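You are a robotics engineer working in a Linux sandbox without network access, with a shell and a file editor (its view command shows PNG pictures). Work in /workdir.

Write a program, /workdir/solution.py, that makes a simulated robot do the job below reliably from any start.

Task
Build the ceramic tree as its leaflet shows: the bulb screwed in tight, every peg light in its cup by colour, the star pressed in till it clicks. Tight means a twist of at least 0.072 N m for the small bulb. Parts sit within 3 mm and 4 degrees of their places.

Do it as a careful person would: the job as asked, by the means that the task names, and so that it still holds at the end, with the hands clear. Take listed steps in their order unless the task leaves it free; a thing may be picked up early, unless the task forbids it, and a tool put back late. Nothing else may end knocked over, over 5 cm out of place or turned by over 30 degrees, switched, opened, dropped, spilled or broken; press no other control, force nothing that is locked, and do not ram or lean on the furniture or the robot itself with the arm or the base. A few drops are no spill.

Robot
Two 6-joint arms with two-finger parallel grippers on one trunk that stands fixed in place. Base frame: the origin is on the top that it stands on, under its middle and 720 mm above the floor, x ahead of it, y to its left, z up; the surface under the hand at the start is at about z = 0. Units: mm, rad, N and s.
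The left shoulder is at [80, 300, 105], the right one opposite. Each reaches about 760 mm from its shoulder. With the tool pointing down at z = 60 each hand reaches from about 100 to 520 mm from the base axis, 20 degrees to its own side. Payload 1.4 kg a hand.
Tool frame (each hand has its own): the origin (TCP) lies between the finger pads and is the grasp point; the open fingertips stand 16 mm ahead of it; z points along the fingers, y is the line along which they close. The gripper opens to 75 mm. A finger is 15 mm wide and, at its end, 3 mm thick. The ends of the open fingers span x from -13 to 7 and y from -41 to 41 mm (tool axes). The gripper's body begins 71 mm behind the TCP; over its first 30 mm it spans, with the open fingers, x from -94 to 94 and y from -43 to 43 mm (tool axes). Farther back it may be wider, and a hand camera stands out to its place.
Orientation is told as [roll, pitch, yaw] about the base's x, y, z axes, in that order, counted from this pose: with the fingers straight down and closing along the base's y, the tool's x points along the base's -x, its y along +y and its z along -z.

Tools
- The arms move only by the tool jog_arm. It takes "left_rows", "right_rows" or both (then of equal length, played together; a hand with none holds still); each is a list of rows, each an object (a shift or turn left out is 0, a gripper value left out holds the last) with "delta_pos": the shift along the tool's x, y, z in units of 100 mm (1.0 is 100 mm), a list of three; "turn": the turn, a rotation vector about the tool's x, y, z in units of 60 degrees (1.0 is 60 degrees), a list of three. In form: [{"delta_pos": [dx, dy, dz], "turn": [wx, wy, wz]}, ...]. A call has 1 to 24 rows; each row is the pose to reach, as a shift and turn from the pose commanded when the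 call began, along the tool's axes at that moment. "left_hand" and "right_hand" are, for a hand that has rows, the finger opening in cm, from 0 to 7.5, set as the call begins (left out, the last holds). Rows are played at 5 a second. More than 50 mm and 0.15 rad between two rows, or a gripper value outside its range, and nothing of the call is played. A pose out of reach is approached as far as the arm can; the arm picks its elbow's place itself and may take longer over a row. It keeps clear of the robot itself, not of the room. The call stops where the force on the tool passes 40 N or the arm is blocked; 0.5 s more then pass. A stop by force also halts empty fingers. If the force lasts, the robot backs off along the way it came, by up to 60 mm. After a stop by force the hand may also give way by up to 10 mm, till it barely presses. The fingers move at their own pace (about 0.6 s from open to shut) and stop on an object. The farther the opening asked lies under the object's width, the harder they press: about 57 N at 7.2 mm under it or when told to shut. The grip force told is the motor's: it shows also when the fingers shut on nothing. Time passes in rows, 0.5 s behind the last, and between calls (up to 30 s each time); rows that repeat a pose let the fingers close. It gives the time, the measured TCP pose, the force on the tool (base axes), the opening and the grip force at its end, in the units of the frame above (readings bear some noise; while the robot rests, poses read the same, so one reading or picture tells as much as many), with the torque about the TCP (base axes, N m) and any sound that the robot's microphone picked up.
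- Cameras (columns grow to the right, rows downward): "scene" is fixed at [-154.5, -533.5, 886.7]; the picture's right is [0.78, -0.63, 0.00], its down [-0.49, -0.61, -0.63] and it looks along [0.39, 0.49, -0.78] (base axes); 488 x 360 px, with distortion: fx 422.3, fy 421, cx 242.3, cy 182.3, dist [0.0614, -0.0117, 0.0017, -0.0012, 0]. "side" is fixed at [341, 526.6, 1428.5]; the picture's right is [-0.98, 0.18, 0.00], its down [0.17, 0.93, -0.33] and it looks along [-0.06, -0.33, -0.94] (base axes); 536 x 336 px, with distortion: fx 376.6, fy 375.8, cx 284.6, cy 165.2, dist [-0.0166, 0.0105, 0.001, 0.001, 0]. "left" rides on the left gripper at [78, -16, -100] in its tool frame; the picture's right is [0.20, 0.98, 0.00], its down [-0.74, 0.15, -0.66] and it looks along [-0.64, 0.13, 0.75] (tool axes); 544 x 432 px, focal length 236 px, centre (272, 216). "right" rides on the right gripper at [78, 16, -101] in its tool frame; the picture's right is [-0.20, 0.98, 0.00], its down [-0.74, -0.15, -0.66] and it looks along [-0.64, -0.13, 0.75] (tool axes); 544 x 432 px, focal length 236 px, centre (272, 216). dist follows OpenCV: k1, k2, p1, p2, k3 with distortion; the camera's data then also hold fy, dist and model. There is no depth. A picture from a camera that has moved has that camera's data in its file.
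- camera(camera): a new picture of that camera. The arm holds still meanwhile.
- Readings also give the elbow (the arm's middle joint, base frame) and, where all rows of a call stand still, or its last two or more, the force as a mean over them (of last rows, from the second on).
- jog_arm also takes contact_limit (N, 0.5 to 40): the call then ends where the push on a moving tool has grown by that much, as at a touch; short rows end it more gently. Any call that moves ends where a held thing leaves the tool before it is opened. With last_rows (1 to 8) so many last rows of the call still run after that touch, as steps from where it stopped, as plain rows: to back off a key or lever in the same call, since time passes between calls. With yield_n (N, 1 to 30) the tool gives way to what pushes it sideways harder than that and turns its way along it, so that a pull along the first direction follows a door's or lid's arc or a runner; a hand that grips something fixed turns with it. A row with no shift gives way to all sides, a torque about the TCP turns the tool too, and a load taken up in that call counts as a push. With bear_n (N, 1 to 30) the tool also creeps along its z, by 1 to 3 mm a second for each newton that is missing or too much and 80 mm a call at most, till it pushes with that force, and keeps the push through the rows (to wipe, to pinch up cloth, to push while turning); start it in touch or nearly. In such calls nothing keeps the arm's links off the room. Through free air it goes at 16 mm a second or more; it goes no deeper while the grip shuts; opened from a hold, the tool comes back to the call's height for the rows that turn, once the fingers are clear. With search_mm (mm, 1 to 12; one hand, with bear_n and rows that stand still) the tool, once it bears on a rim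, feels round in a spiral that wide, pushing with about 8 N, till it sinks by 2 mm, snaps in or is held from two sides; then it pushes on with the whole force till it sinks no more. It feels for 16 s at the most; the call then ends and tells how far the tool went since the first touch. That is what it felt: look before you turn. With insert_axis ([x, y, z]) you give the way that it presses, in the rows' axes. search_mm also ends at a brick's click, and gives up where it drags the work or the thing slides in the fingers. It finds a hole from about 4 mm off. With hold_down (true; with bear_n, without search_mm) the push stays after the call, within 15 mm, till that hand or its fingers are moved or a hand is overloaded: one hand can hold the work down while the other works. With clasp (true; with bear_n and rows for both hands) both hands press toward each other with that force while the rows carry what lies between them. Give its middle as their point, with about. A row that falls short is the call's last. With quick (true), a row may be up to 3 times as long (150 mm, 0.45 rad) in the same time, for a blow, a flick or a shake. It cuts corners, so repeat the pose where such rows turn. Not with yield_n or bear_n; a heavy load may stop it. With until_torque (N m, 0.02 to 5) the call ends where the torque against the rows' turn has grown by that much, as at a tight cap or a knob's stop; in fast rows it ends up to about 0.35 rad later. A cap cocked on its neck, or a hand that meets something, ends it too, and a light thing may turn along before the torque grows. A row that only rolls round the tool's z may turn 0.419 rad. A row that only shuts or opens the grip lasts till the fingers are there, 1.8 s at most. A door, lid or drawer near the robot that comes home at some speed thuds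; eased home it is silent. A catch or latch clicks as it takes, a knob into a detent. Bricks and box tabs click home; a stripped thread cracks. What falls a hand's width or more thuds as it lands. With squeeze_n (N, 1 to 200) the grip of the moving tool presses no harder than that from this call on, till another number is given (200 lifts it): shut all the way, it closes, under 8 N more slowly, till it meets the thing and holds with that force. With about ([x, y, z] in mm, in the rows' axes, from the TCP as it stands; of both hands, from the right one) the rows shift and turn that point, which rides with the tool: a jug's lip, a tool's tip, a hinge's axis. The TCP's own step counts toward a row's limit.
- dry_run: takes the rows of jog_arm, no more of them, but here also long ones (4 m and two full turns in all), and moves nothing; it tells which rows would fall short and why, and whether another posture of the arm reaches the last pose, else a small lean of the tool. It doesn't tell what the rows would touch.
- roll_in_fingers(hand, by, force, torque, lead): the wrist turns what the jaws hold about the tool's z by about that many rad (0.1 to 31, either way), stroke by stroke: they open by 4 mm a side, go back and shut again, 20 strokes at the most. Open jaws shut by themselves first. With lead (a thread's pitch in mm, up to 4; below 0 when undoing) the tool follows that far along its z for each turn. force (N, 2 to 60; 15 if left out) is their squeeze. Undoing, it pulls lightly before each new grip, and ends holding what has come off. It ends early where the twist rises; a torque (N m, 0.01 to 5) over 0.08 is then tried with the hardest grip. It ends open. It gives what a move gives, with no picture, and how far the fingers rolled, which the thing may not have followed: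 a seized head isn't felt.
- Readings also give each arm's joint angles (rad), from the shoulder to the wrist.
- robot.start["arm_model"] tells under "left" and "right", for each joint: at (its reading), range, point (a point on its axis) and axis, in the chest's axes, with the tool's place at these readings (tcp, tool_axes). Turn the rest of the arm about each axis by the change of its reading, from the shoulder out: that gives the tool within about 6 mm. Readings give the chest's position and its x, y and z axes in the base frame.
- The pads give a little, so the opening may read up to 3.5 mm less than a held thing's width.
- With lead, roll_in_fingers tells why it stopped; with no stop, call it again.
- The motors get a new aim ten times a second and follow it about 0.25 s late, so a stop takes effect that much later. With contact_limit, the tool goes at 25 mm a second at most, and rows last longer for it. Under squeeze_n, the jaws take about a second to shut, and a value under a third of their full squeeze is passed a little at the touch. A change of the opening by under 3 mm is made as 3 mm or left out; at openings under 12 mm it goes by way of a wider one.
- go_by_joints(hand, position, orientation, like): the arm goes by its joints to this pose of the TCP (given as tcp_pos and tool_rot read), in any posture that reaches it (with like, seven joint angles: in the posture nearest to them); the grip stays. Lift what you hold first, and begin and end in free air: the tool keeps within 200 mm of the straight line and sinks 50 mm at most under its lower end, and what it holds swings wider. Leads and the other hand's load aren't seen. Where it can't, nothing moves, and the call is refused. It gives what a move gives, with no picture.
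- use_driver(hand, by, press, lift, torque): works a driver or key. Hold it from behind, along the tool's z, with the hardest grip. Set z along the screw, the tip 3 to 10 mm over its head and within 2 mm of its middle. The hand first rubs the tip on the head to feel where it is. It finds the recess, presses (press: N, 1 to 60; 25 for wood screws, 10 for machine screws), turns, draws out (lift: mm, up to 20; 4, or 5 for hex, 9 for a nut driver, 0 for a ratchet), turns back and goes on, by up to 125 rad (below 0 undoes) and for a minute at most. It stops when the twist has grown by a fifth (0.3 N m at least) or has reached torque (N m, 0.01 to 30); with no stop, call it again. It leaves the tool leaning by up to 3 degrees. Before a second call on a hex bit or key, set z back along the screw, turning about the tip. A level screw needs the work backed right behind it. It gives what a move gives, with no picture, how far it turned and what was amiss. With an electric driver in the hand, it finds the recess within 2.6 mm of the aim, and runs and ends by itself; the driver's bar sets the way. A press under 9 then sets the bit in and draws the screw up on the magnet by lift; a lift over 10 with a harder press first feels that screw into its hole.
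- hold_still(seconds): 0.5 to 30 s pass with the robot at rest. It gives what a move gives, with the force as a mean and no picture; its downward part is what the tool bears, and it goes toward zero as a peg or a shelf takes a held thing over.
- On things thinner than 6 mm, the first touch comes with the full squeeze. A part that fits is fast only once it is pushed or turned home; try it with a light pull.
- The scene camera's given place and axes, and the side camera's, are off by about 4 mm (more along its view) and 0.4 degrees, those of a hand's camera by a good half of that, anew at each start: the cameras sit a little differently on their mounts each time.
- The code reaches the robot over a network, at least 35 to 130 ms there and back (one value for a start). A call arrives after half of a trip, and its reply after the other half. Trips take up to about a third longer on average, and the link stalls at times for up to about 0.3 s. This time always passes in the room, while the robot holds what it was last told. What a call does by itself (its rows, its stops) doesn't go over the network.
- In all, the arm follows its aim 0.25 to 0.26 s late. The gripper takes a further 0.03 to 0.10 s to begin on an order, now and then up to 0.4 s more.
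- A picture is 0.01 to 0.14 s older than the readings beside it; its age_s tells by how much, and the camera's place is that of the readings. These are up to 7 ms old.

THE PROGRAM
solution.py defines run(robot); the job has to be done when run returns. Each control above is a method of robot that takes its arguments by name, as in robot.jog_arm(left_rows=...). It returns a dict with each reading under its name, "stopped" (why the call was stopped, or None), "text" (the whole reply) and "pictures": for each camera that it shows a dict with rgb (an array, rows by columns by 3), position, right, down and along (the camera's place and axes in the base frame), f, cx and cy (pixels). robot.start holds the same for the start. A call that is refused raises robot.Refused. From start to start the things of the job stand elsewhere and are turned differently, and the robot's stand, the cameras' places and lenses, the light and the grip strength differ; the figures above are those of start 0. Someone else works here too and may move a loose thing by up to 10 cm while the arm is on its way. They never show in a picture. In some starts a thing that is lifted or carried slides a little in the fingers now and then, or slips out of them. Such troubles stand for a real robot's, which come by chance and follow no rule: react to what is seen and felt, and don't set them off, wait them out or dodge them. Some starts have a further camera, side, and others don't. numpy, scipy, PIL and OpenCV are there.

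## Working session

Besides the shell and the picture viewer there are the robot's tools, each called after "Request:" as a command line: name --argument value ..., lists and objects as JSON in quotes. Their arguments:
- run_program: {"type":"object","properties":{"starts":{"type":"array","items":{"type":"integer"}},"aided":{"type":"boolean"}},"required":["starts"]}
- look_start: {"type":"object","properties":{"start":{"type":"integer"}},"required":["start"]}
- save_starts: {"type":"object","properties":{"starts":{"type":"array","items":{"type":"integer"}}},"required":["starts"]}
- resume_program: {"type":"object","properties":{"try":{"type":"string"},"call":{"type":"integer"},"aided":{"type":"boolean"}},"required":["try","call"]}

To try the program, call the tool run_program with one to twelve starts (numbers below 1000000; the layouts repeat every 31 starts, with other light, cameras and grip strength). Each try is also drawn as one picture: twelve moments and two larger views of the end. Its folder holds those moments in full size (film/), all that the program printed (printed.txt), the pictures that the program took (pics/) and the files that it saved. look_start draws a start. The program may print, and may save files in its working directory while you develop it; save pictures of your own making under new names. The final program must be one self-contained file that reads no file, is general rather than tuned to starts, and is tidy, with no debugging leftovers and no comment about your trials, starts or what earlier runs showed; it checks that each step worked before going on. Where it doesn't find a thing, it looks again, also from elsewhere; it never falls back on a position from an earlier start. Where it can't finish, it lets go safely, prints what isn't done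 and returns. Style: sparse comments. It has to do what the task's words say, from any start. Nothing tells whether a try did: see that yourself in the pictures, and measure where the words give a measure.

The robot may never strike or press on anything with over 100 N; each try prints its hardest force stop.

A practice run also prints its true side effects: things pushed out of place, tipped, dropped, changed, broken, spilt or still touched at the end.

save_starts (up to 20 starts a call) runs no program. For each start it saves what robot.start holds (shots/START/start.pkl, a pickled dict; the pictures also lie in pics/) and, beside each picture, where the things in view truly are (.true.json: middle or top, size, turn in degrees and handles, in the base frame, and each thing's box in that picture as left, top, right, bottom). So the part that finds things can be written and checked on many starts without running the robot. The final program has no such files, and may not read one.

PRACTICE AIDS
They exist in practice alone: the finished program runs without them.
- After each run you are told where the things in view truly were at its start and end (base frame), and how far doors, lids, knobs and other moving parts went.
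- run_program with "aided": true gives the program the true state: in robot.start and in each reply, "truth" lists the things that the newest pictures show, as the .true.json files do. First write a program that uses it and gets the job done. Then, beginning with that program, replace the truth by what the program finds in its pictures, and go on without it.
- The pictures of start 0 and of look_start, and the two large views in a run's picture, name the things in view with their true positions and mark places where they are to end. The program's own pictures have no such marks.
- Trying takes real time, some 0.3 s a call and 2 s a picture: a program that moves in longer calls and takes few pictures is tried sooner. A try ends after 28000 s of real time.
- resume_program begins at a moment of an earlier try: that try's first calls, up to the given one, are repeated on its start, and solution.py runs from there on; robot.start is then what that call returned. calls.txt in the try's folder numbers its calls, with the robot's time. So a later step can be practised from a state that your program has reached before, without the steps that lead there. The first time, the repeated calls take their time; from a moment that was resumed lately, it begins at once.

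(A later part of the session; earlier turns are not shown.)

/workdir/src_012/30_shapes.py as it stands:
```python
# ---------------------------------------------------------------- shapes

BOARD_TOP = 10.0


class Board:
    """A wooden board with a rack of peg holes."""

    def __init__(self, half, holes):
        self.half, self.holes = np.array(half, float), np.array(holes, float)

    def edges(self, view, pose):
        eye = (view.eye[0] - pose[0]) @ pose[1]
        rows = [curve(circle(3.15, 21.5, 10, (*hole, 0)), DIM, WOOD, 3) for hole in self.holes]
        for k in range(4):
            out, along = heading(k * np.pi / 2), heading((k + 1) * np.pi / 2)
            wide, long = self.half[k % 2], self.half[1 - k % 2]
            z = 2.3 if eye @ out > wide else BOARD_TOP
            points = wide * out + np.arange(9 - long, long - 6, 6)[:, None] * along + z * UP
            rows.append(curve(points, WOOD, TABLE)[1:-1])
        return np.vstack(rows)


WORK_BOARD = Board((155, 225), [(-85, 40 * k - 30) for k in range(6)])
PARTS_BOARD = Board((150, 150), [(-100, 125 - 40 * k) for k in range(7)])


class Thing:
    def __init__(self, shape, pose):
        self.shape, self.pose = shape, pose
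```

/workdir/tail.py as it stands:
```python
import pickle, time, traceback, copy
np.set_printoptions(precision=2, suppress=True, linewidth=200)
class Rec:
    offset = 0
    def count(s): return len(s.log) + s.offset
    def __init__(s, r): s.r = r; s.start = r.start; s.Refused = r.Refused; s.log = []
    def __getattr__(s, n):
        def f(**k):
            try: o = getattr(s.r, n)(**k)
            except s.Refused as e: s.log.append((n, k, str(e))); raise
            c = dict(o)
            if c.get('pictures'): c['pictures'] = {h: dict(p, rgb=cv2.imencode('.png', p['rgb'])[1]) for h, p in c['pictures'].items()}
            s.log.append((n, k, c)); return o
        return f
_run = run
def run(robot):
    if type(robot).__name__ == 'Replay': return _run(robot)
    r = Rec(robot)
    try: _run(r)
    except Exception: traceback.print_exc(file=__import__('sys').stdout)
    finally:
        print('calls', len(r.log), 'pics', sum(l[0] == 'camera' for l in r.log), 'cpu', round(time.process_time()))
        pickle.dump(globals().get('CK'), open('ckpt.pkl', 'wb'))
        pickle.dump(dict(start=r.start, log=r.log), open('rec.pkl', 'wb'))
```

```bash
cd /workdir && wc -l src/*.py xd.py xk.py tail.py dev.py && cat src/10_geom.py src/20_sight.py
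```

```text
  172 src/10_geom.py
  154 src/20_sight.py
  180 src/30_shapes.py
  113 src/35_room.py
  106 src/40_calib.py
  141 src/45_find.py
  151 src/50_arm.py
  169 src/55_plan.py
  381 src/70_job.py
   31 xd.py
   28 xk.py
   24 tail.py
  105 dev.py
 1755 total
"""Builds the ceramic tree: bulb, three tiers with their peg lights, star.

Lengths are in mm, angles in rad. A pose is a pair (position, rotation matrix).
"""
import copy
import itertools

import cv2
import numpy as np
from scipy.optimize import linear_sum_assignment
from scipy.sparse.csgraph import dijkstra
from scipy.spatial.transform import Rotation

EX, EY, UP = np.eye(3)
DOWNWARD = np.diag([-1.0, 1.0, -1.0])
rad = np.radians
norm = np.linalg.norm


class Trouble(Exception):
    """A step didn't work out."""


# ---------------------------------------------------------------- geometry

def unit(v):
    return v / (norm(v, axis=-1, keepdims=True) + 1e-12)


def wrap(a, period=2 * np.pi):
    return (a + period / 2) % period - period / 2


def rot(w):
    return Rotation.from_rotvec(w).as_matrix()


def rotvec(R):
    return Rotation.from_matrix(R).as_rotvec()


def spin(axis, a):
    """Rotations about a coordinate axis, for any array of angles."""
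    a = np.asarray(a, float)
    i, j = (axis + 1) % 3, (axis + 2) % 3
    R = np.zeros(a.shape + (3, 3))
    R[..., axis, axis] = 1
    R[..., i, i] = R[..., j, j] = np.cos(a)
    R[..., j, i] = np.sin(a)
    R[..., i, j] = -R[..., j, i]
    return R


def apply(R, v):
    return (R @ np.asarray(v, float)[..., None])[..., 0]


def compose(a, b):
    return a[0] + apply(a[1], b[0]), a[1] @ b[1]


def invert(a):
    Rt = np.swapaxes(a[1], -1, -2)
    return -apply(Rt, a[0]), Rt


def shifted(pose, d):
    return pose[0] + d, pose[1]


def nudged(pose, twist):
    return pose[0] + twist[:3], rot(twist[3:]) @ pose[1]


def gap(a, b):
    """The twist that takes pose b to pose a."""
    return np.r_[a[0] - b[0], rotvec(a[1] @ b[1].T)]


def carry(d):
    """Maps a twist about one point to the same twist about a point d away."""
    A = np.eye(6)
    A[:3, 3:] = np.cross(np.eye(3), d).T
    return A


def standing(p, yaw=0.0):
    return np.array(p, float), spin(2, yaw)


def pointing(axis):
    """A frame whose z is the given axis and whose y is level."""
    return spin(2, np.arctan2(axis[1], axis[0])) @ spin(1, np.arccos(np.clip(axis[2], -1, 1)))


def yaw_of(R):
    return np.arctan2(R[1, 0] - R[0, 1], R[0, 0] + R[1, 1])


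def angle(a, b=UP):
    return np.arccos(np.clip(a @ b, -1, 1))


def heading(a):
    return np.stack([np.cos(a), np.sin(a), 0 * np.asarray(a)], -1)


# ---------------------------------------------------------------- kinematics

LINKS = np.array([[20, 0, 0], [0, 0, 264], [-60, 0, 245], [0, 0, 74], [0, 0, 0], [44, 0, 166.3]])
AXES = (2, 1, 1, 1, 0, 2)
LOWEST = np.array([-2.2, -1.535, 0.4, -1.535, -1.535, -2.059])
HIGHEST = np.array([2.2, 2.059, 3.054, 1.535, 1.535, 2.059])


def chain(base, q):
    """The points of the six joints and the TCP, and the six link frames."""
    points, frames, R = [base + 0 * q[..., :3]], [], np.eye(3)
    for j in range(6):
        R = R @ spin(AXES[j], q[..., j])
        frames.append(R)
        points.append(points[-1] + R @ LINKS[j])
    return points, frames


def forward(base, q):
    points, frames = chain(base, q)
    return points[6], frames[5]


def jacobian(base, q):
    points, frames = chain(base, q)
    axes = np.array([R[:, a] for R, a in zip(frames, AXES)])
    return np.vstack([np.cross(axes, points[6] - np.array(points[:6])).T, axes.T])


def inverse(base, pose):
    """Elbow-up joint angles; nan where the pose is too far."""
    wrist = pose[0] - pose[1] @ LINKS[5] - base
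    swing = np.arctan2(wrist[..., 1], wrist[..., 0])
    M = spin(2, -swing) @ pose[1]
    pitch = np.arctan2(M[..., 0, 2], M[..., 2, 2]) % (2 * np.pi)
    r = np.hypot(wrist[..., 0], wrist[..., 1]) - LINKS[0, 0] - LINKS[3, 2] * np.sin(pitch)
    z = wrist[..., 2] - LINKS[3, 2] * np.cos(pitch)
    upper, fore = norm(LINKS[1]), norm(LINKS[2])
    c = (r * r + z * z - upper ** 2 - fore ** 2) / (2 * upper * fore)
    bend = np.arccos(np.where(np.abs(c) <= 1, c, np.nan))
    shoulder = np.arctan2(r, z) - np.arctan2(fore * np.sin(bend), upper + fore * np.cos(bend))
    elbow = bend - np.arctan2(LINKS[2, 0], LINKS[2, 2])
    return np.stack([swing, shoulder, elbow, pitch - shoulder - elbow,
                     -np.arcsin(np.clip(M[..., 1, 2], -1, 1)), np.arctan2(M[..., 1, 0], M[..., 1, 1])], -1)


def leeway(q):
    """How far the joints are from their ends; -1 where there is no solution."""
    return np.nan_to_num(np.minimum(q - LOWEST, HIGHEST - q).min(-1), nan=-1.0)


def weight_torque(base, q):
    """The torque (N m) that the arm's own weight puts on each joint."""
    P, frames = chain(base, q)
    masses = (0, 1.4, 1.0, 0.45, 0.4, 0.8)
    middles = [P[1], (P[1] + P[2]) / 2, (P[2] + P[3]) / 2, (P[3] + P[4]) / 2,
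               P[4] + 20 * frames[4][..., 2], P[6] - frames[5] @ np.array([30.0, 0, 95])]
    torques = []
    for j in range(6):
        lever = sum(m * (c - P[j]) for m, c in zip(masses[j:], middles[j:])) * 9.81e-3
        axis = frames[j][..., AXES[j]]
        torques.append(axis[..., 1] * lever[..., 0] - axis[..., 0] * lever[..., 1])
    return np.stack(torques, -1)


# ---------------------------------------------------------------- pictures

WOOD, TABLE, PALE, CREAM, GREY, DARK, DIM, GREEN, RED, ORANGE, RUST, YELLOW, BLUE, SEEN = (1 << k for k in range(14))
EDGE_NOISE = 0.5


def classify(rgb, gripper):
    """Colour classes as bits. The gripper's grey is the reference for cast and brightness."""
    r, g, b = np.moveaxis(np.log(cv2.GaussianBlur(rgb, (0, 0), 0.7) + 4) - np.log(gripper + 4), -1, 0)
    warm, green, light = r - b, g - (r + b) / 2, (r + g + b) / 3
    hue = green - 0.33 * warm
    classes = {
        WOOD: (warm > 0.33) & (warm < 0.9) & (green > -0.1) & (green < 0.17),
        TABLE: (warm < -0.04) & (warm > -0.4) & (abs(green - 0.04) < 0.08) & (light > 0.1),
        PALE: (abs(warm - 0.13) < 0.22) & (abs(green - 0.03) < 0.12) & (light > 0.65),
        CREAM: (abs(warm - 0.27) < 0.18) & (abs(green - 0.05) < 0.08) & (light > 0.3),
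        GREY: (abs(warm) < 0.3) & (abs(green) < 0.12) & (light <= 0.65),
        DARK: (light < 0.45) & (abs(warm) < 0.3) & (abs(green) < 0.15),
        DIM: light < -0.05,
        GREEN: (green > 0.2) & (warm < 0.45) & (warm > -0.7),
        RED: (warm > 0.6) & (green < -0.19),
        ORANGE: (warm > 0.98) & (green > -0.15) & (hue < -0.17) & (light > -0.2),
        RUST: (warm > 0.95) & (green > -0.3) & (hue < -0.17) & (light <= -0.2),
        YELLOW: (warm > 0.75) & (green > 0.2) & (hue > -0.12),
        BLUE: (warm < -0.45) & (green < 0.15),
    }
    return sum(bit * mask.astype('u2') for bit, mask in classes.items()) | SEEN


def sample(image, pixels, how=cv2.INTER_NEAREST):
    return cv2.remap(image, np.clip(pixels, -9, 9999).astype('f4'), None, how)


def curve(points, inside, outside, size=np.inf):
    """Edge rows (point, tangent, colours, size) of a loop that runs anticlockwise as it is seen."""
    tangents = unit(np.roll(points, -1, 0) - np.roll(points, 1, 0))
    return np.c_[points, tangents, np.tile([inside, outside, size], (len(points), 1))]


def circle(radius, z, count, middle=(0, 0, 0)):
    return radius * heading(np.arange(count) * 2 * np.pi / count) + z * UP + middle


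def gripper_pieces(opening):
    """Corners of the two fingers and the body, in the tool's frame."""
    sections = ((16, -6, 3), (0, -20, 6), (-20, -40, 11), (-40, -65, 20), (-56, -94, 32))
    finger = np.array([(x, opening / 2 + y, z) for z, back, thick in sections for x in (back, 6) for y in (0, thick)])
    return finger, finger * [1, -1, 1], np.array(list(itertools.product((-94, 8), (-46, 46), (-55, -115))))


class View:
    """A hand camera's picture, and the arm's state when it was taken."""

    def __init__(self, picture, arm, state):
        self.rgb = picture['rgb'].astype('f4')
        self.classes = classify(self.rgb, arm.grey)
        self.f, self.centre = picture['f'], (np.array(self.classes.shape[::-1]) - 1) / 2
        self.arm, self.state, self.opening = arm, state, arm.width
        self.hide(gripper_pieces(self.opening))
        self.eye = arm.eye(state)

    def hide(self, pieces):
        self.eye, region = self.arm.camera_mount(), np.zeros(self.classes.shape, 'u1')
        for piece in pieces:
            cv2.fillConvexPoly(region, cv2.convexHull(self.project(piece).astype('i4')), 1)
        grey = cv2.dilate(region, np.ones((15, 15))) & (self.classes & (GREY | DARK) > 0)
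        grey = cv2.morphologyEx(grey, cv2.MORPH_OPEN, np.ones((3, 3))) | cv2.erode(region, np.ones((25, 25)))
        self.labels = np.where(cv2.dilate(grey, np.ones((3, 3))) > 0, 0, self.classes)

    def from_tool(self):
        """The picture in the tool's frame, with the finger behind a held part as mere background."""
        view, pieces = copy.copy(self), gripper_pieces(self.opening)
        view.hide([pieces[self.arm.sign > 0], pieces[2]])
        return view

    def project(self, points):
        c = (points - self.eye[0]) @ self.eye[1]
        return np.where(c[..., 2:] > 20, self.centre + self.f * c[..., :2] / np.maximum(c[..., 2:], 20), -1e4)

    def ground(self, pixel, z):
        """Where a pixel's ray meets a level plane."""
        ray = self.eye[1] @ np.r_[(pixel - self.centre) / self.f, 1]
        return self.eye[0] + ray * (z - self.eye[0][2]) / min(ray[2], -1e-3)

    def colours(self, points):
        return sample(self.labels, self.project(points))

    def match(self, edges, pose, reach):
        """Pairs edge rows with the picture's edges within reach (px) that part the right colours."""
        points = pose[0] + edges[:, :3] @ pose[1].T
        pixels = self.project(points)
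        keep = (abs(pixels - self.centre) < self.centre + reach - 4).all(1)
        keep &= edges[:, 8] * self.f > reach * norm(points - self.eye[0], axis=1)
        if not keep.any():
            return np.zeros((0, 7))
        edges, points, pixels = edges[keep], points[keep], pixels[keep]
        along = unit(self.project(points + 0.1 * edges[:, 3:6] @ pose[1].T) - pixels)
        out = along[:, ::-1] * [-1, 1]
        steps = np.arange(-reach - 3, reach + 3.1, 0.5)
        lines = pixels[:, None] + steps[:, None] * out[:, None]
        rgb = sum(sample(self.rgb, lines + k * along[:, None], cv2.INTER_CUBIC) for k in (-0.6, 0.6)) / 2
        slope = norm(rgb[:, 3:-7] + rgb[:, 4:-6] - rgb[:, 6:-4] - rgb[:, 7:-3], axis=2) / 3
        before, at, after = slope[:, :-2], slope[:, 1:-1], slope[:, 2:]
        labels = sample(self.labels, lines)
        inside, outside = (labels & edges[:, k:k + 1].astype('u2') > 0 for k in (6, 7))
        outside &= ~inside
        good = (at >= before) & (at > after) & (at > 4) & (labels[:, :-12] & labels[:, 12:] & SEEN > 0)
        good &= (inside[:, 3:-9] | inside[:, 1:-11]) & (outside[:, 9:-3] | outside[:, 11:-1])
        best = (good * at / (1 + (steps[6:-6] / reach) ** 2)).argmax(1)
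        pick = np.arange(len(best)), best
        peak = (before[pick] - after[pick]) / np.minimum(before[pick] - 2 * at[pick] + after[pick], -1e-6)
        found = pixels + (steps[6:-6][best] + peak / 4)[:, None] * out
        return np.c_[edges[:, :3], (found - self.centre) / self.f, out][good[pick]]

    def misses(self, pairs, pose):
        """Each pair's miss in px, and its slopes by a twist of the pose."""
        levers, out = pairs[:, :3] @ pose[1].T, pairs[:, 5:]
        c = (pose[0] + levers - self.eye[0]) @ self.eye[1]
        flat = c[:, :2] / c[:, 2:]
        slopes = (np.c_[out, -(out * flat).sum(1)] * self.f / c[:, 2:]) @ self.eye[1].T
        return self.f * ((flat - pairs[:, 3:5]) * out).sum(1), np.c_[slopes, np.cross(levers, slopes)]

    def equations(self, pairs, pose, tolerance):
        miss, J = self.misses(pairs, pose)
        weights = 1 / ((1 + (miss / tolerance) ** 2) * EDGE_NOISE) ** 2
        return J.T @ (J * weights[:, None]), J.T @ (weights * miss)


def tolerances(reach):
    return [max(0.45, reach / k) for k in (1.5, 3, 5)]


def fit(shape, guess, views, doubt, reaches=(5, 3, 2)):
    """Refines a pose by the shape's edges. The columns of doubt are the twists that it may be off by."""
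    prior, pose = np.linalg.inv(doubt @ doubt.T), guess
    for reach in reaches:
        found = [(view, view.match(shape.edges(view, pose), pose, reach)) for view in views]
        for tolerance in tolerances(reach):
            H, g = prior, prior @ gap(pose, guess)
            for view, pairs in found:
                Hk, gk = view.equations(pairs, pose, tolerance)
                H, g = H + Hk, g + gk
            pose = nudged(pose, -np.linalg.solve(H, g))
    return pose


def agreement(shape, pose, view, slack=1.0):
    """How many of the shape's edge points show where they should, and how many are in view."""
    edges = shape.edges(view, pose)
    miss = view.misses(view.match(edges, pose, 2), pose)[0]
    visible = view.colours(pose[0] + edges[None, :, :3] @ pose[1].T) > 0 if len(edges) else 0
    return np.array([np.sum(abs(miss) < slack), np.sum(visible)])
```

```bash
cd /workdir && cat src/30_shapes.py src/35_room.py
```

```text
# ---------------------------------------------------------------- shapes

BOARD_TOP = 10.0


def lathe(profile):
    return np.vstack([circle(r, z, 28) for r, z in profile])


def outline(pieces, view, pose):
    """Edge rows on the silhouette of convex pieces, each given as (corners, colour)."""
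    hulls, rows = [], [np.zeros((0, 9))]
    for corners, colour in pieces:
        pixels = view.project(pose[0] + corners @ pose[1].T).astype('f4')
        if abs(pixels).max() > 1500:
            continue
        order = cv2.convexHull(pixels, clockwise=True, returnPoints=False)[:, 0]
        hulls.append(pixels[order])
        loop = corners[np.r_[order, order[0]]]
        marks = np.r_[0, np.cumsum(norm(np.roll(hulls[-1], -1, 0) - hulls[-1], axis=1))]
        at = np.arange(0.5, marks[-1], 1.5)
        points = np.stack([np.interp(at, marks, c) for c in loop.T], 1)
        tangents = unit(np.diff(loop, axis=0))[np.searchsorted(marks, at) - 1]
        rows.append(np.c_[points, tangents, np.tile([colour, SEEN, np.inf], (len(at), 1))])
    for k in range(len(hulls)):
        pixels = view.project(pose[0] + rows[k + 1][:, :3] @ pose[1].T)
        for hull in hulls[:k] + hulls[k + 1:]:
            out = unit(np.roll(hull, -1, 0) - hull)[:, ::-1] * [-1, 1]
            clear = ((pixels[:, None] - hull) * out).sum(2).max(1) > 1.2
            rows[k + 1], pixels = rows[k + 1][clear], pixels[clear]
    return np.vstack(rows)


class Box:
    def __init__(self, *half):
        self.half = np.array(half, float)
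        self.reach = norm(self.half)

    def distance(self, points):
        d = abs(points) - self.half
        return norm(np.maximum(d, 0), axis=-1) + np.minimum(d.max(-1), 0)


class Board(Box):
    """A wooden board with a rack of peg holes."""

    def __init__(self, half, holes):
        super().__init__(*half, BOARD_TOP)
        self.holes = np.array(holes, float)

    def edges(self, view, pose):
        eye = (view.eye[0] - pose[0]) @ pose[1]
        rows = [curve(circle(3.15, 21, 10, (*hole, 0)), DIM, WOOD, 3) for hole in self.holes]
        for k in range(4):
            out, along = heading(k * np.pi / 2), heading((k + 1) * np.pi / 2)
            wide, long = self.half[k % 2], self.half[1 - k % 2]
            z = 1.8 if eye @ out > wide else BOARD_TOP - 0.5
            points = wide * out + np.arange(9 - long, long - 6, 6)[:, None] * along + z * UP
            rows.append(curve(points, WOOD, TABLE)[1:-1])
        return np.vstack(rows)


class Round:
    """A shape turned about z, from its profile of (radius, z)."""

    def __init__(self, profile):
        self.height = profile[-1][1]
        self.profile = np.array([(0, profile[0][1]), *profile, (0, self.height)], float)
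        self.reach, self.radius = norm(self.profile, axis=1).max(), self.profile[:, 0].max()

    def distance(self, points):
        r, z = np.hypot(points[:, 0], points[:, 1]), points[:, 2]
        offsets, sides = np.c_[r, z][:, None] - self.profile[:-1], np.diff(self.profile, axis=0)
        along = np.clip((offsets * sides).sum(-1) / (sides * sides).sum(-1), 0, 1)
        inside = r < np.interp(z, self.profile[1:-1, 1], self.profile[1:-1, 0], -1, -1)
        return norm(offsets - along[..., None] * sides, axis=-1).min(1) * np.where(inside, -1, 1)


class Stand(Round):
    colour = PALE

    def __init__(self):
        super().__init__([(50, 0), (50, 8), (39, 30), (28, 30.3), (28, 46)])
        self.ring = lathe([(28.07, 30.3), (28.07, 42.4), (26.1, 44.4)])

    def edges(self, view, pose):
        return np.vstack([outline([(self.ring, PALE)], view, pose),
                          curve(circle(22.75, 44.4, 60), DARK | DIM | GREY, PALE)])


# A part's origin is at its foot. It is gripped at the height waist, where it is width wide, with the
# fingertips above shoulder. It looks the same after 1 / turns of a full turn.

class Lamp(Round):
    turns, weight = 36, 0.0

    def __init__(self, name, colour, stem, glass, middle, waist, squeeze):
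        super().__init__(stem + glass)
        self.name, self.colour, self.middle, self.waist, self.squeeze = name, colour, middle, waist, squeeze
        self.width, self.shoulder = 2 * self.radius, stem[-1][1] + 2
        self.stem, self.body = lathe(stem), [lathe(glass)]
        self.spheres = np.array([(0, 0, z, self.width / 2 + 1) for z in np.linspace(5, self.height - 5, 4)])

    def edges(self, view, pose):
        shades = self.colour | RUST * (self.colour == ORANGE)
        return outline([(self.body[0], shades), (self.stem, shades)], view, pose)


class Star(Box):
    name, colour, turns, weight = 'star', YELLOW, 2, 0.0
    waist, middle, width, shoulder, height, squeeze = 38.0, 36.1, 10.4, 24.0, 60.5, 40

    def __init__(self):
        super().__init__(24, 6, 30)
        self.reach, self.radius, self.body = 66, 18, []
        for k in range(5):
            turns = (k + np.array([-0.5, 0, 0.5])) * 2 * np.pi / 5
            kite = [(r * np.sin(a), r * np.cos(a)) for r, a in zip((12.1, 24.4, 12.1), turns)] + [(0, 0)]
            self.body.append(np.array([(x, y, self.middle + z) for x, z in kite for y in (-5.2, 5.2)]))
        self.spheres = np.array([(0, 0, self.middle, 25), (0, 0, 6, 7)])

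    def distance(self, points):
        return super().distance(points - 30 * UP)

    def edges(self, view, pose):
        return outline([(piece, self.colour) for piece in self.body], view, pose)


class Tier(Round):
    """A green cone with a scalloped white rim, a neck, and cups for peg lights."""
    colour, middle, squeeze = GREEN, 20, 25

    def __init__(self, name, rim, scallop, shoulder, neck, cups):
        outer = 1.07 * rim
        super().__init__([(outer, 0), (outer, 6), shoulder, (neck[0], shoulder[1] + 0.1), neck])
        self.name, self.rim, self.weight = name, rim, (rim / 65) ** 2
        self.width, self.waist, self.shoulder = 2 * neck[0], neck[1] - 6, shoulder[1] + 1.5
        self.turns, self.ring, self.brim = cups
        self.cups = circle(self.ring, self.brim, self.turns)
        self.cup = Round([(7, 0), (7, self.brim)])
        self.lips = np.array([circle(5.3, -0.5, 8, cup) for cup in self.cups])
        self.body = [lathe([(rim - scallop / 2, 5), shoulder]), lathe([(neck[0], shoulder[1]), neck])]
        self.neck = lathe([(neck[0], shoulder[1]), (neck[0], neck[1] - 1.5), (neck[0] - 1.5, neck[1])])
        a = (np.arange(168) + 0.5) * 2 * np.pi / 168
        lobes = curve((rim - scallop * (1 - abs(np.cos(6 * a))))[:, None] * heading(a) + 5.2 * UP, GREEN, PALE)
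        mouths = [curve(circle(3.0, -1.2, 12, cup), GREY | DARK | DIM, PALE, 3) for cup in self.cups]
        self.marks = np.vstack([lobes[abs(np.cos(6 * a)) > 0.2], *mouths])
        rings = [circle(r, 10, 1 + int(r / 2.2)) for r in np.arange(outer - 10, 0, -22)]
        self.spheres = np.array([(*p, 12) for p in np.vstack(rings)] + [(0, 0, 35, shoulder[0] + 5)])

    def distance(self, points):
        sector = 2 * np.pi / self.turns
        nearest = np.round(np.arctan2(points[:, 1], points[:, 0]) / sector) * sector
        return np.minimum(super().distance(points), self.cup.distance(points - self.ring * heading(nearest)))

    def edges(self, view, pose):
        return np.vstack([self.marks, outline([(self.neck, GREEN)], view, pose)])


WORK_BOARD = Board((155, 225), [(-85, 40 * k - 30) for k in range(6)])
PARTS_BOARD = Board((150, 150), [(-100, 125 - 40 * k) for k in range(7)])
STAND, STAR = Stand(), Star()
BULB = Lamp('bulb', CREAM | PALE, [(3, 0), (5.2, 2.3), (5.2, 12)],
            [(8.7, 12.5), (11, 19.7), (11.2, 32.5), (8.2, 43), (3, 49.5)], 29, 29, 15)
RED_PEG, YELLOW_PEG, BLUE_PEG, ORANGE_PEG = (
    Lamp(f'{name} peg light', colour, [(1.5, 0), (2.45, 1.3), (2.5, 9)],
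         [(5.85, 9.1), (6.1, 14), (6.25, 19.3), (4, 26.5), (1, 33)], 18.5, 20, 10)
    for name, colour in (('red', RED), ('yellow', YELLOW), ('blue', BLUE), ('orange', ORANGE)))
LARGE = Tier('large tier', 91.67, 11.0, (31, 50), (23.7, 66), (6, 84.0, 21.4))
MEDIUM = Tier('medium tier', 68.12, 8.08, (24, 48), (17.8, 62), (4, 58.7, 24.6))
SMALL = Tier('small tier', 43.91, 5.0, (11.5, 52), (10.8, 66), (3, 33.7, 30.6))

# The leaflet: each tier, its height and turn on the stand, how far it is lowered over what is below, and its lights.
LEAFLET = ((LARGE, 30, -90, 54, (RED_PEG, YELLOW_PEG) * 3), (MEDIUM, 80, -60, 16, (BLUE_PEG,) * 4),
           (SMALL, 126, -90, 16, (ORANGE_PEG,) * 3))
PEG_STEM, STAR_STEM = 9.0, 12.0
BULB_LOOSE, BULB_HOME = 41.0, 33.0  # the height of its foot in the stand
PARTS = [BULB, STAR] + [shape for tier, *_, pegs in LEAFLET for shape in (tier, *pegs)]


# ---------------------------------------------------------------- the room

FAR = 40.0  # clearances are only told apart below this


class Thing:
    def __init__(self, shape, pose, seat=None):
        self.shape, self.pose, self.seat, self.lost = shape, pose, seat, False

    def point(self, z):
        return self.pose[0] + z * self.pose[1][:, 2]


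class Seat:
    """A place for a part, depth deep in a host or, with no host, in the open."""

    def __init__(self, host, place, depth=3.0):
        self.host, self.place, self.depth = host, place, depth

    def pose(self):
        return compose(self.host.pose, self.place) if self.host else self.place


def hand_spheres(opening, sign):
    """Spheres (x, y, z, radius) in the tool's frame that cover fingers, body and camera."""
    spheres = []
    for z in (14.3, 11, 6.5, 1, -6, -14, -23, -33, -44, -55):
        r = np.interp(z, (-58, -40, -20, 0, 16), (28, 20, 11, 6, 3)) / 2
        back = np.interp(z, (-52, -40, -30, 0, 16), (-94, -65, -50, -20, -6))
        for x in np.linspace(back + r, 6 - r, 4 if z > 0 else 5):
            spheres += [(x, side * (opening / 2 + r), z, r) for side in (-1, 1)]
    spheres += [(x, y, z, 19) for x in (-79, -56, -33, -10) for y in (-28, 0, 28) for z in (-70, -95)]
    spheres += [(-44, 0, -125, 36), (90, -16 * sign, -114, 23), (55, -10 * sign, -115, 12), (25, 0, -115, 12)]
    return np.array(spheres)


def arm_spheres(arm, q, hand):
    """Middles and radii of the hand's spheres, then of wrist, forearm and, last, three on the upper arm."""
    P, frames = chain(0, arm.bent(q))
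    limbs = [P[4], P[3]] + [P[2] + u * (P[3] - P[2]) for u in (0, 0.25, 0.5, 0.75)]
    limbs += [P[1] + u * (P[2] - P[1]) for u in (0.25, 0.5, 0.75)]
    middles = np.concatenate([P[6][..., None, :] + hand[:, :3] @ np.swapaxes(frames[5], -1, -2), np.stack(limbs, -2)], -2)
    return arm.footing()[0] + middles @ arm.footing()[1].T, np.r_[hand[:, 3], 55, 45, 55, 40, 38, 38, 36, 36, 36]


class Room:
    """What stands on the table, and how close an arm comes to it."""

    def __init__(self, arms, boards):
        self.arms, self.boards, self.parts = arms, boards, []
        work, spare = boards
        self.stand = Thing(STAND, compose(work.pose, standing([-60, -158, BOARD_TOP])))
        self.leaflet = Thing(Box(30, 255, 290), compose(work.pose, (np.array([220.0, -241, 0]), spin(1, rad(20)))))
        self.furniture = [self.stand, Thing(Box(66, 66, 10), self.stand.pose), self.leaflet,
                          Thing(Round([(50, 0), (50, 900)]), standing([0, 0, 0])), Thing(Box(50, 900, 900), standing([760, 0, 0]))]
        for board, middle, half in ((work, (-85, 70), (12, 112, 21)), (spare, (-100, 5), (12, 132, 21)),
                                    (spare, (-20, -70), (14, 14, 24.5)), (spare, (60, -70), (10, 10, 24))):
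            self.furniture.append(Thing(Box(*half), compose(board.pose, standing([*middle, 0]))))
        for arm in arms:
            foot = standing(arm.footing()[0] * [1, 1, 0])
            self.furniture += [Thing(Box(37, 101, 20), foot), Thing(Round([(45, 0), (45, 60), (62, 100), (62, 140), (40, 165)]), foot),
                               Thing(Box(900, 50, 900), standing([0, 750 * arm.sign, 0]))]
        self.fixed = [*boards, *self.furniture, Thing(Box(2000, 2000, 100), standing([0, 0, -100]))]
        self.racks = [Seat(board, standing([*hole, 12]), PEG_STEM) for board in boards for hole in board.shape.holes]
        self.holders = {BULB: Seat(spare, standing([-20, -70, 12]), 12.5),
                        STAR: Seat(spare, standing([60, -70, 12], rad(90)), STAR_STEM)}

    def floor(self, point):
        return BOARD_TOP * any(all(abs((point - b.pose[0]) @ b.pose[1])[:2] < b.shape.half[:2]) for b in self.boards)

    def on_table(self, point):
        return 0 < point[0] < 680 and abs(point[1]) < 690 and self.distances(point[None], np.zeros(1), [self.leaflet])[0] > -15

    def stores(self, shape):
        """The empty racks or holder for a part."""
        seats = [] if isinstance(shape, Tier) else [self.holders[shape]] if shape in self.holders else self.racks
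        return [seat for seat in seats if self.filling(seat) is None]

    def filling(self, seat):
        return next((part for part in self.parts if part.seat is seat and not part.lost), None)

    def in_hand(self, shape):
        return [arm.held for arm in self.arms if arm.held and arm.held.shape is shape]

    def distances(self, middles, radii, things):
        """The gap between the spheres and each of the things."""
        gaps = np.full(middles.shape[:-2] + (len(things),), FAR)
        for k, thing in enumerate(things):
            offsets = middles - thing.pose[0]
            near = np.einsum('...i,...i', offsets, offsets) < (thing.shape.reach + radii + FAR) ** 2
            if near.any():
                d = np.full(near.shape, np.inf)
                d[near] = thing.shape.distance(offsets[near] @ thing.pose[1])
                gaps[..., k] = np.minimum((d - radii).min(-1), FAR)
        return gaps

    def clearances(self, arm, q, hand):
        """The arm's gaps to the things, to its own upper arm and to the other arm, parked."""
        middles, radii = arm_spheres(arm, q, hand)
        other = self.arms[arm is self.arms[0]]
        others, sizes = arm_spheres(other, mirrored(PARKED, other), hand_spheres(40, other.sign)[::4])
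        big = np.flatnonzero(radii[:-9] > 11.5)[::-2]
        own = norm(middles[..., big, None, :] - middles[..., None, -3:, :], axis=-1) - radii[big, None] - radii[-3:]
        big = np.r_[big, -9:-3]
        across = norm(middles[..., big, None, :] - others, axis=-1) - radii[big, None] - sizes - 20
        gaps = self.distances(middles[..., :-3, :], radii[:-3], self.fixed + self.parts)
        return np.concatenate([gaps, *(np.minimum(d.min((-1, -2)), FAR)[..., None] for d in (own, across))], -1)

    def in_sight(self, eye, point, skip=None):
        ray = point + np.arange(14, min(250, norm(eye - point)), 5)[:, None] * unit(eye - point)
        return self.distances(ray, np.zeros(len(ray)), [t for t in self.fixed + self.parts if t is not skip]).min() > 1
```

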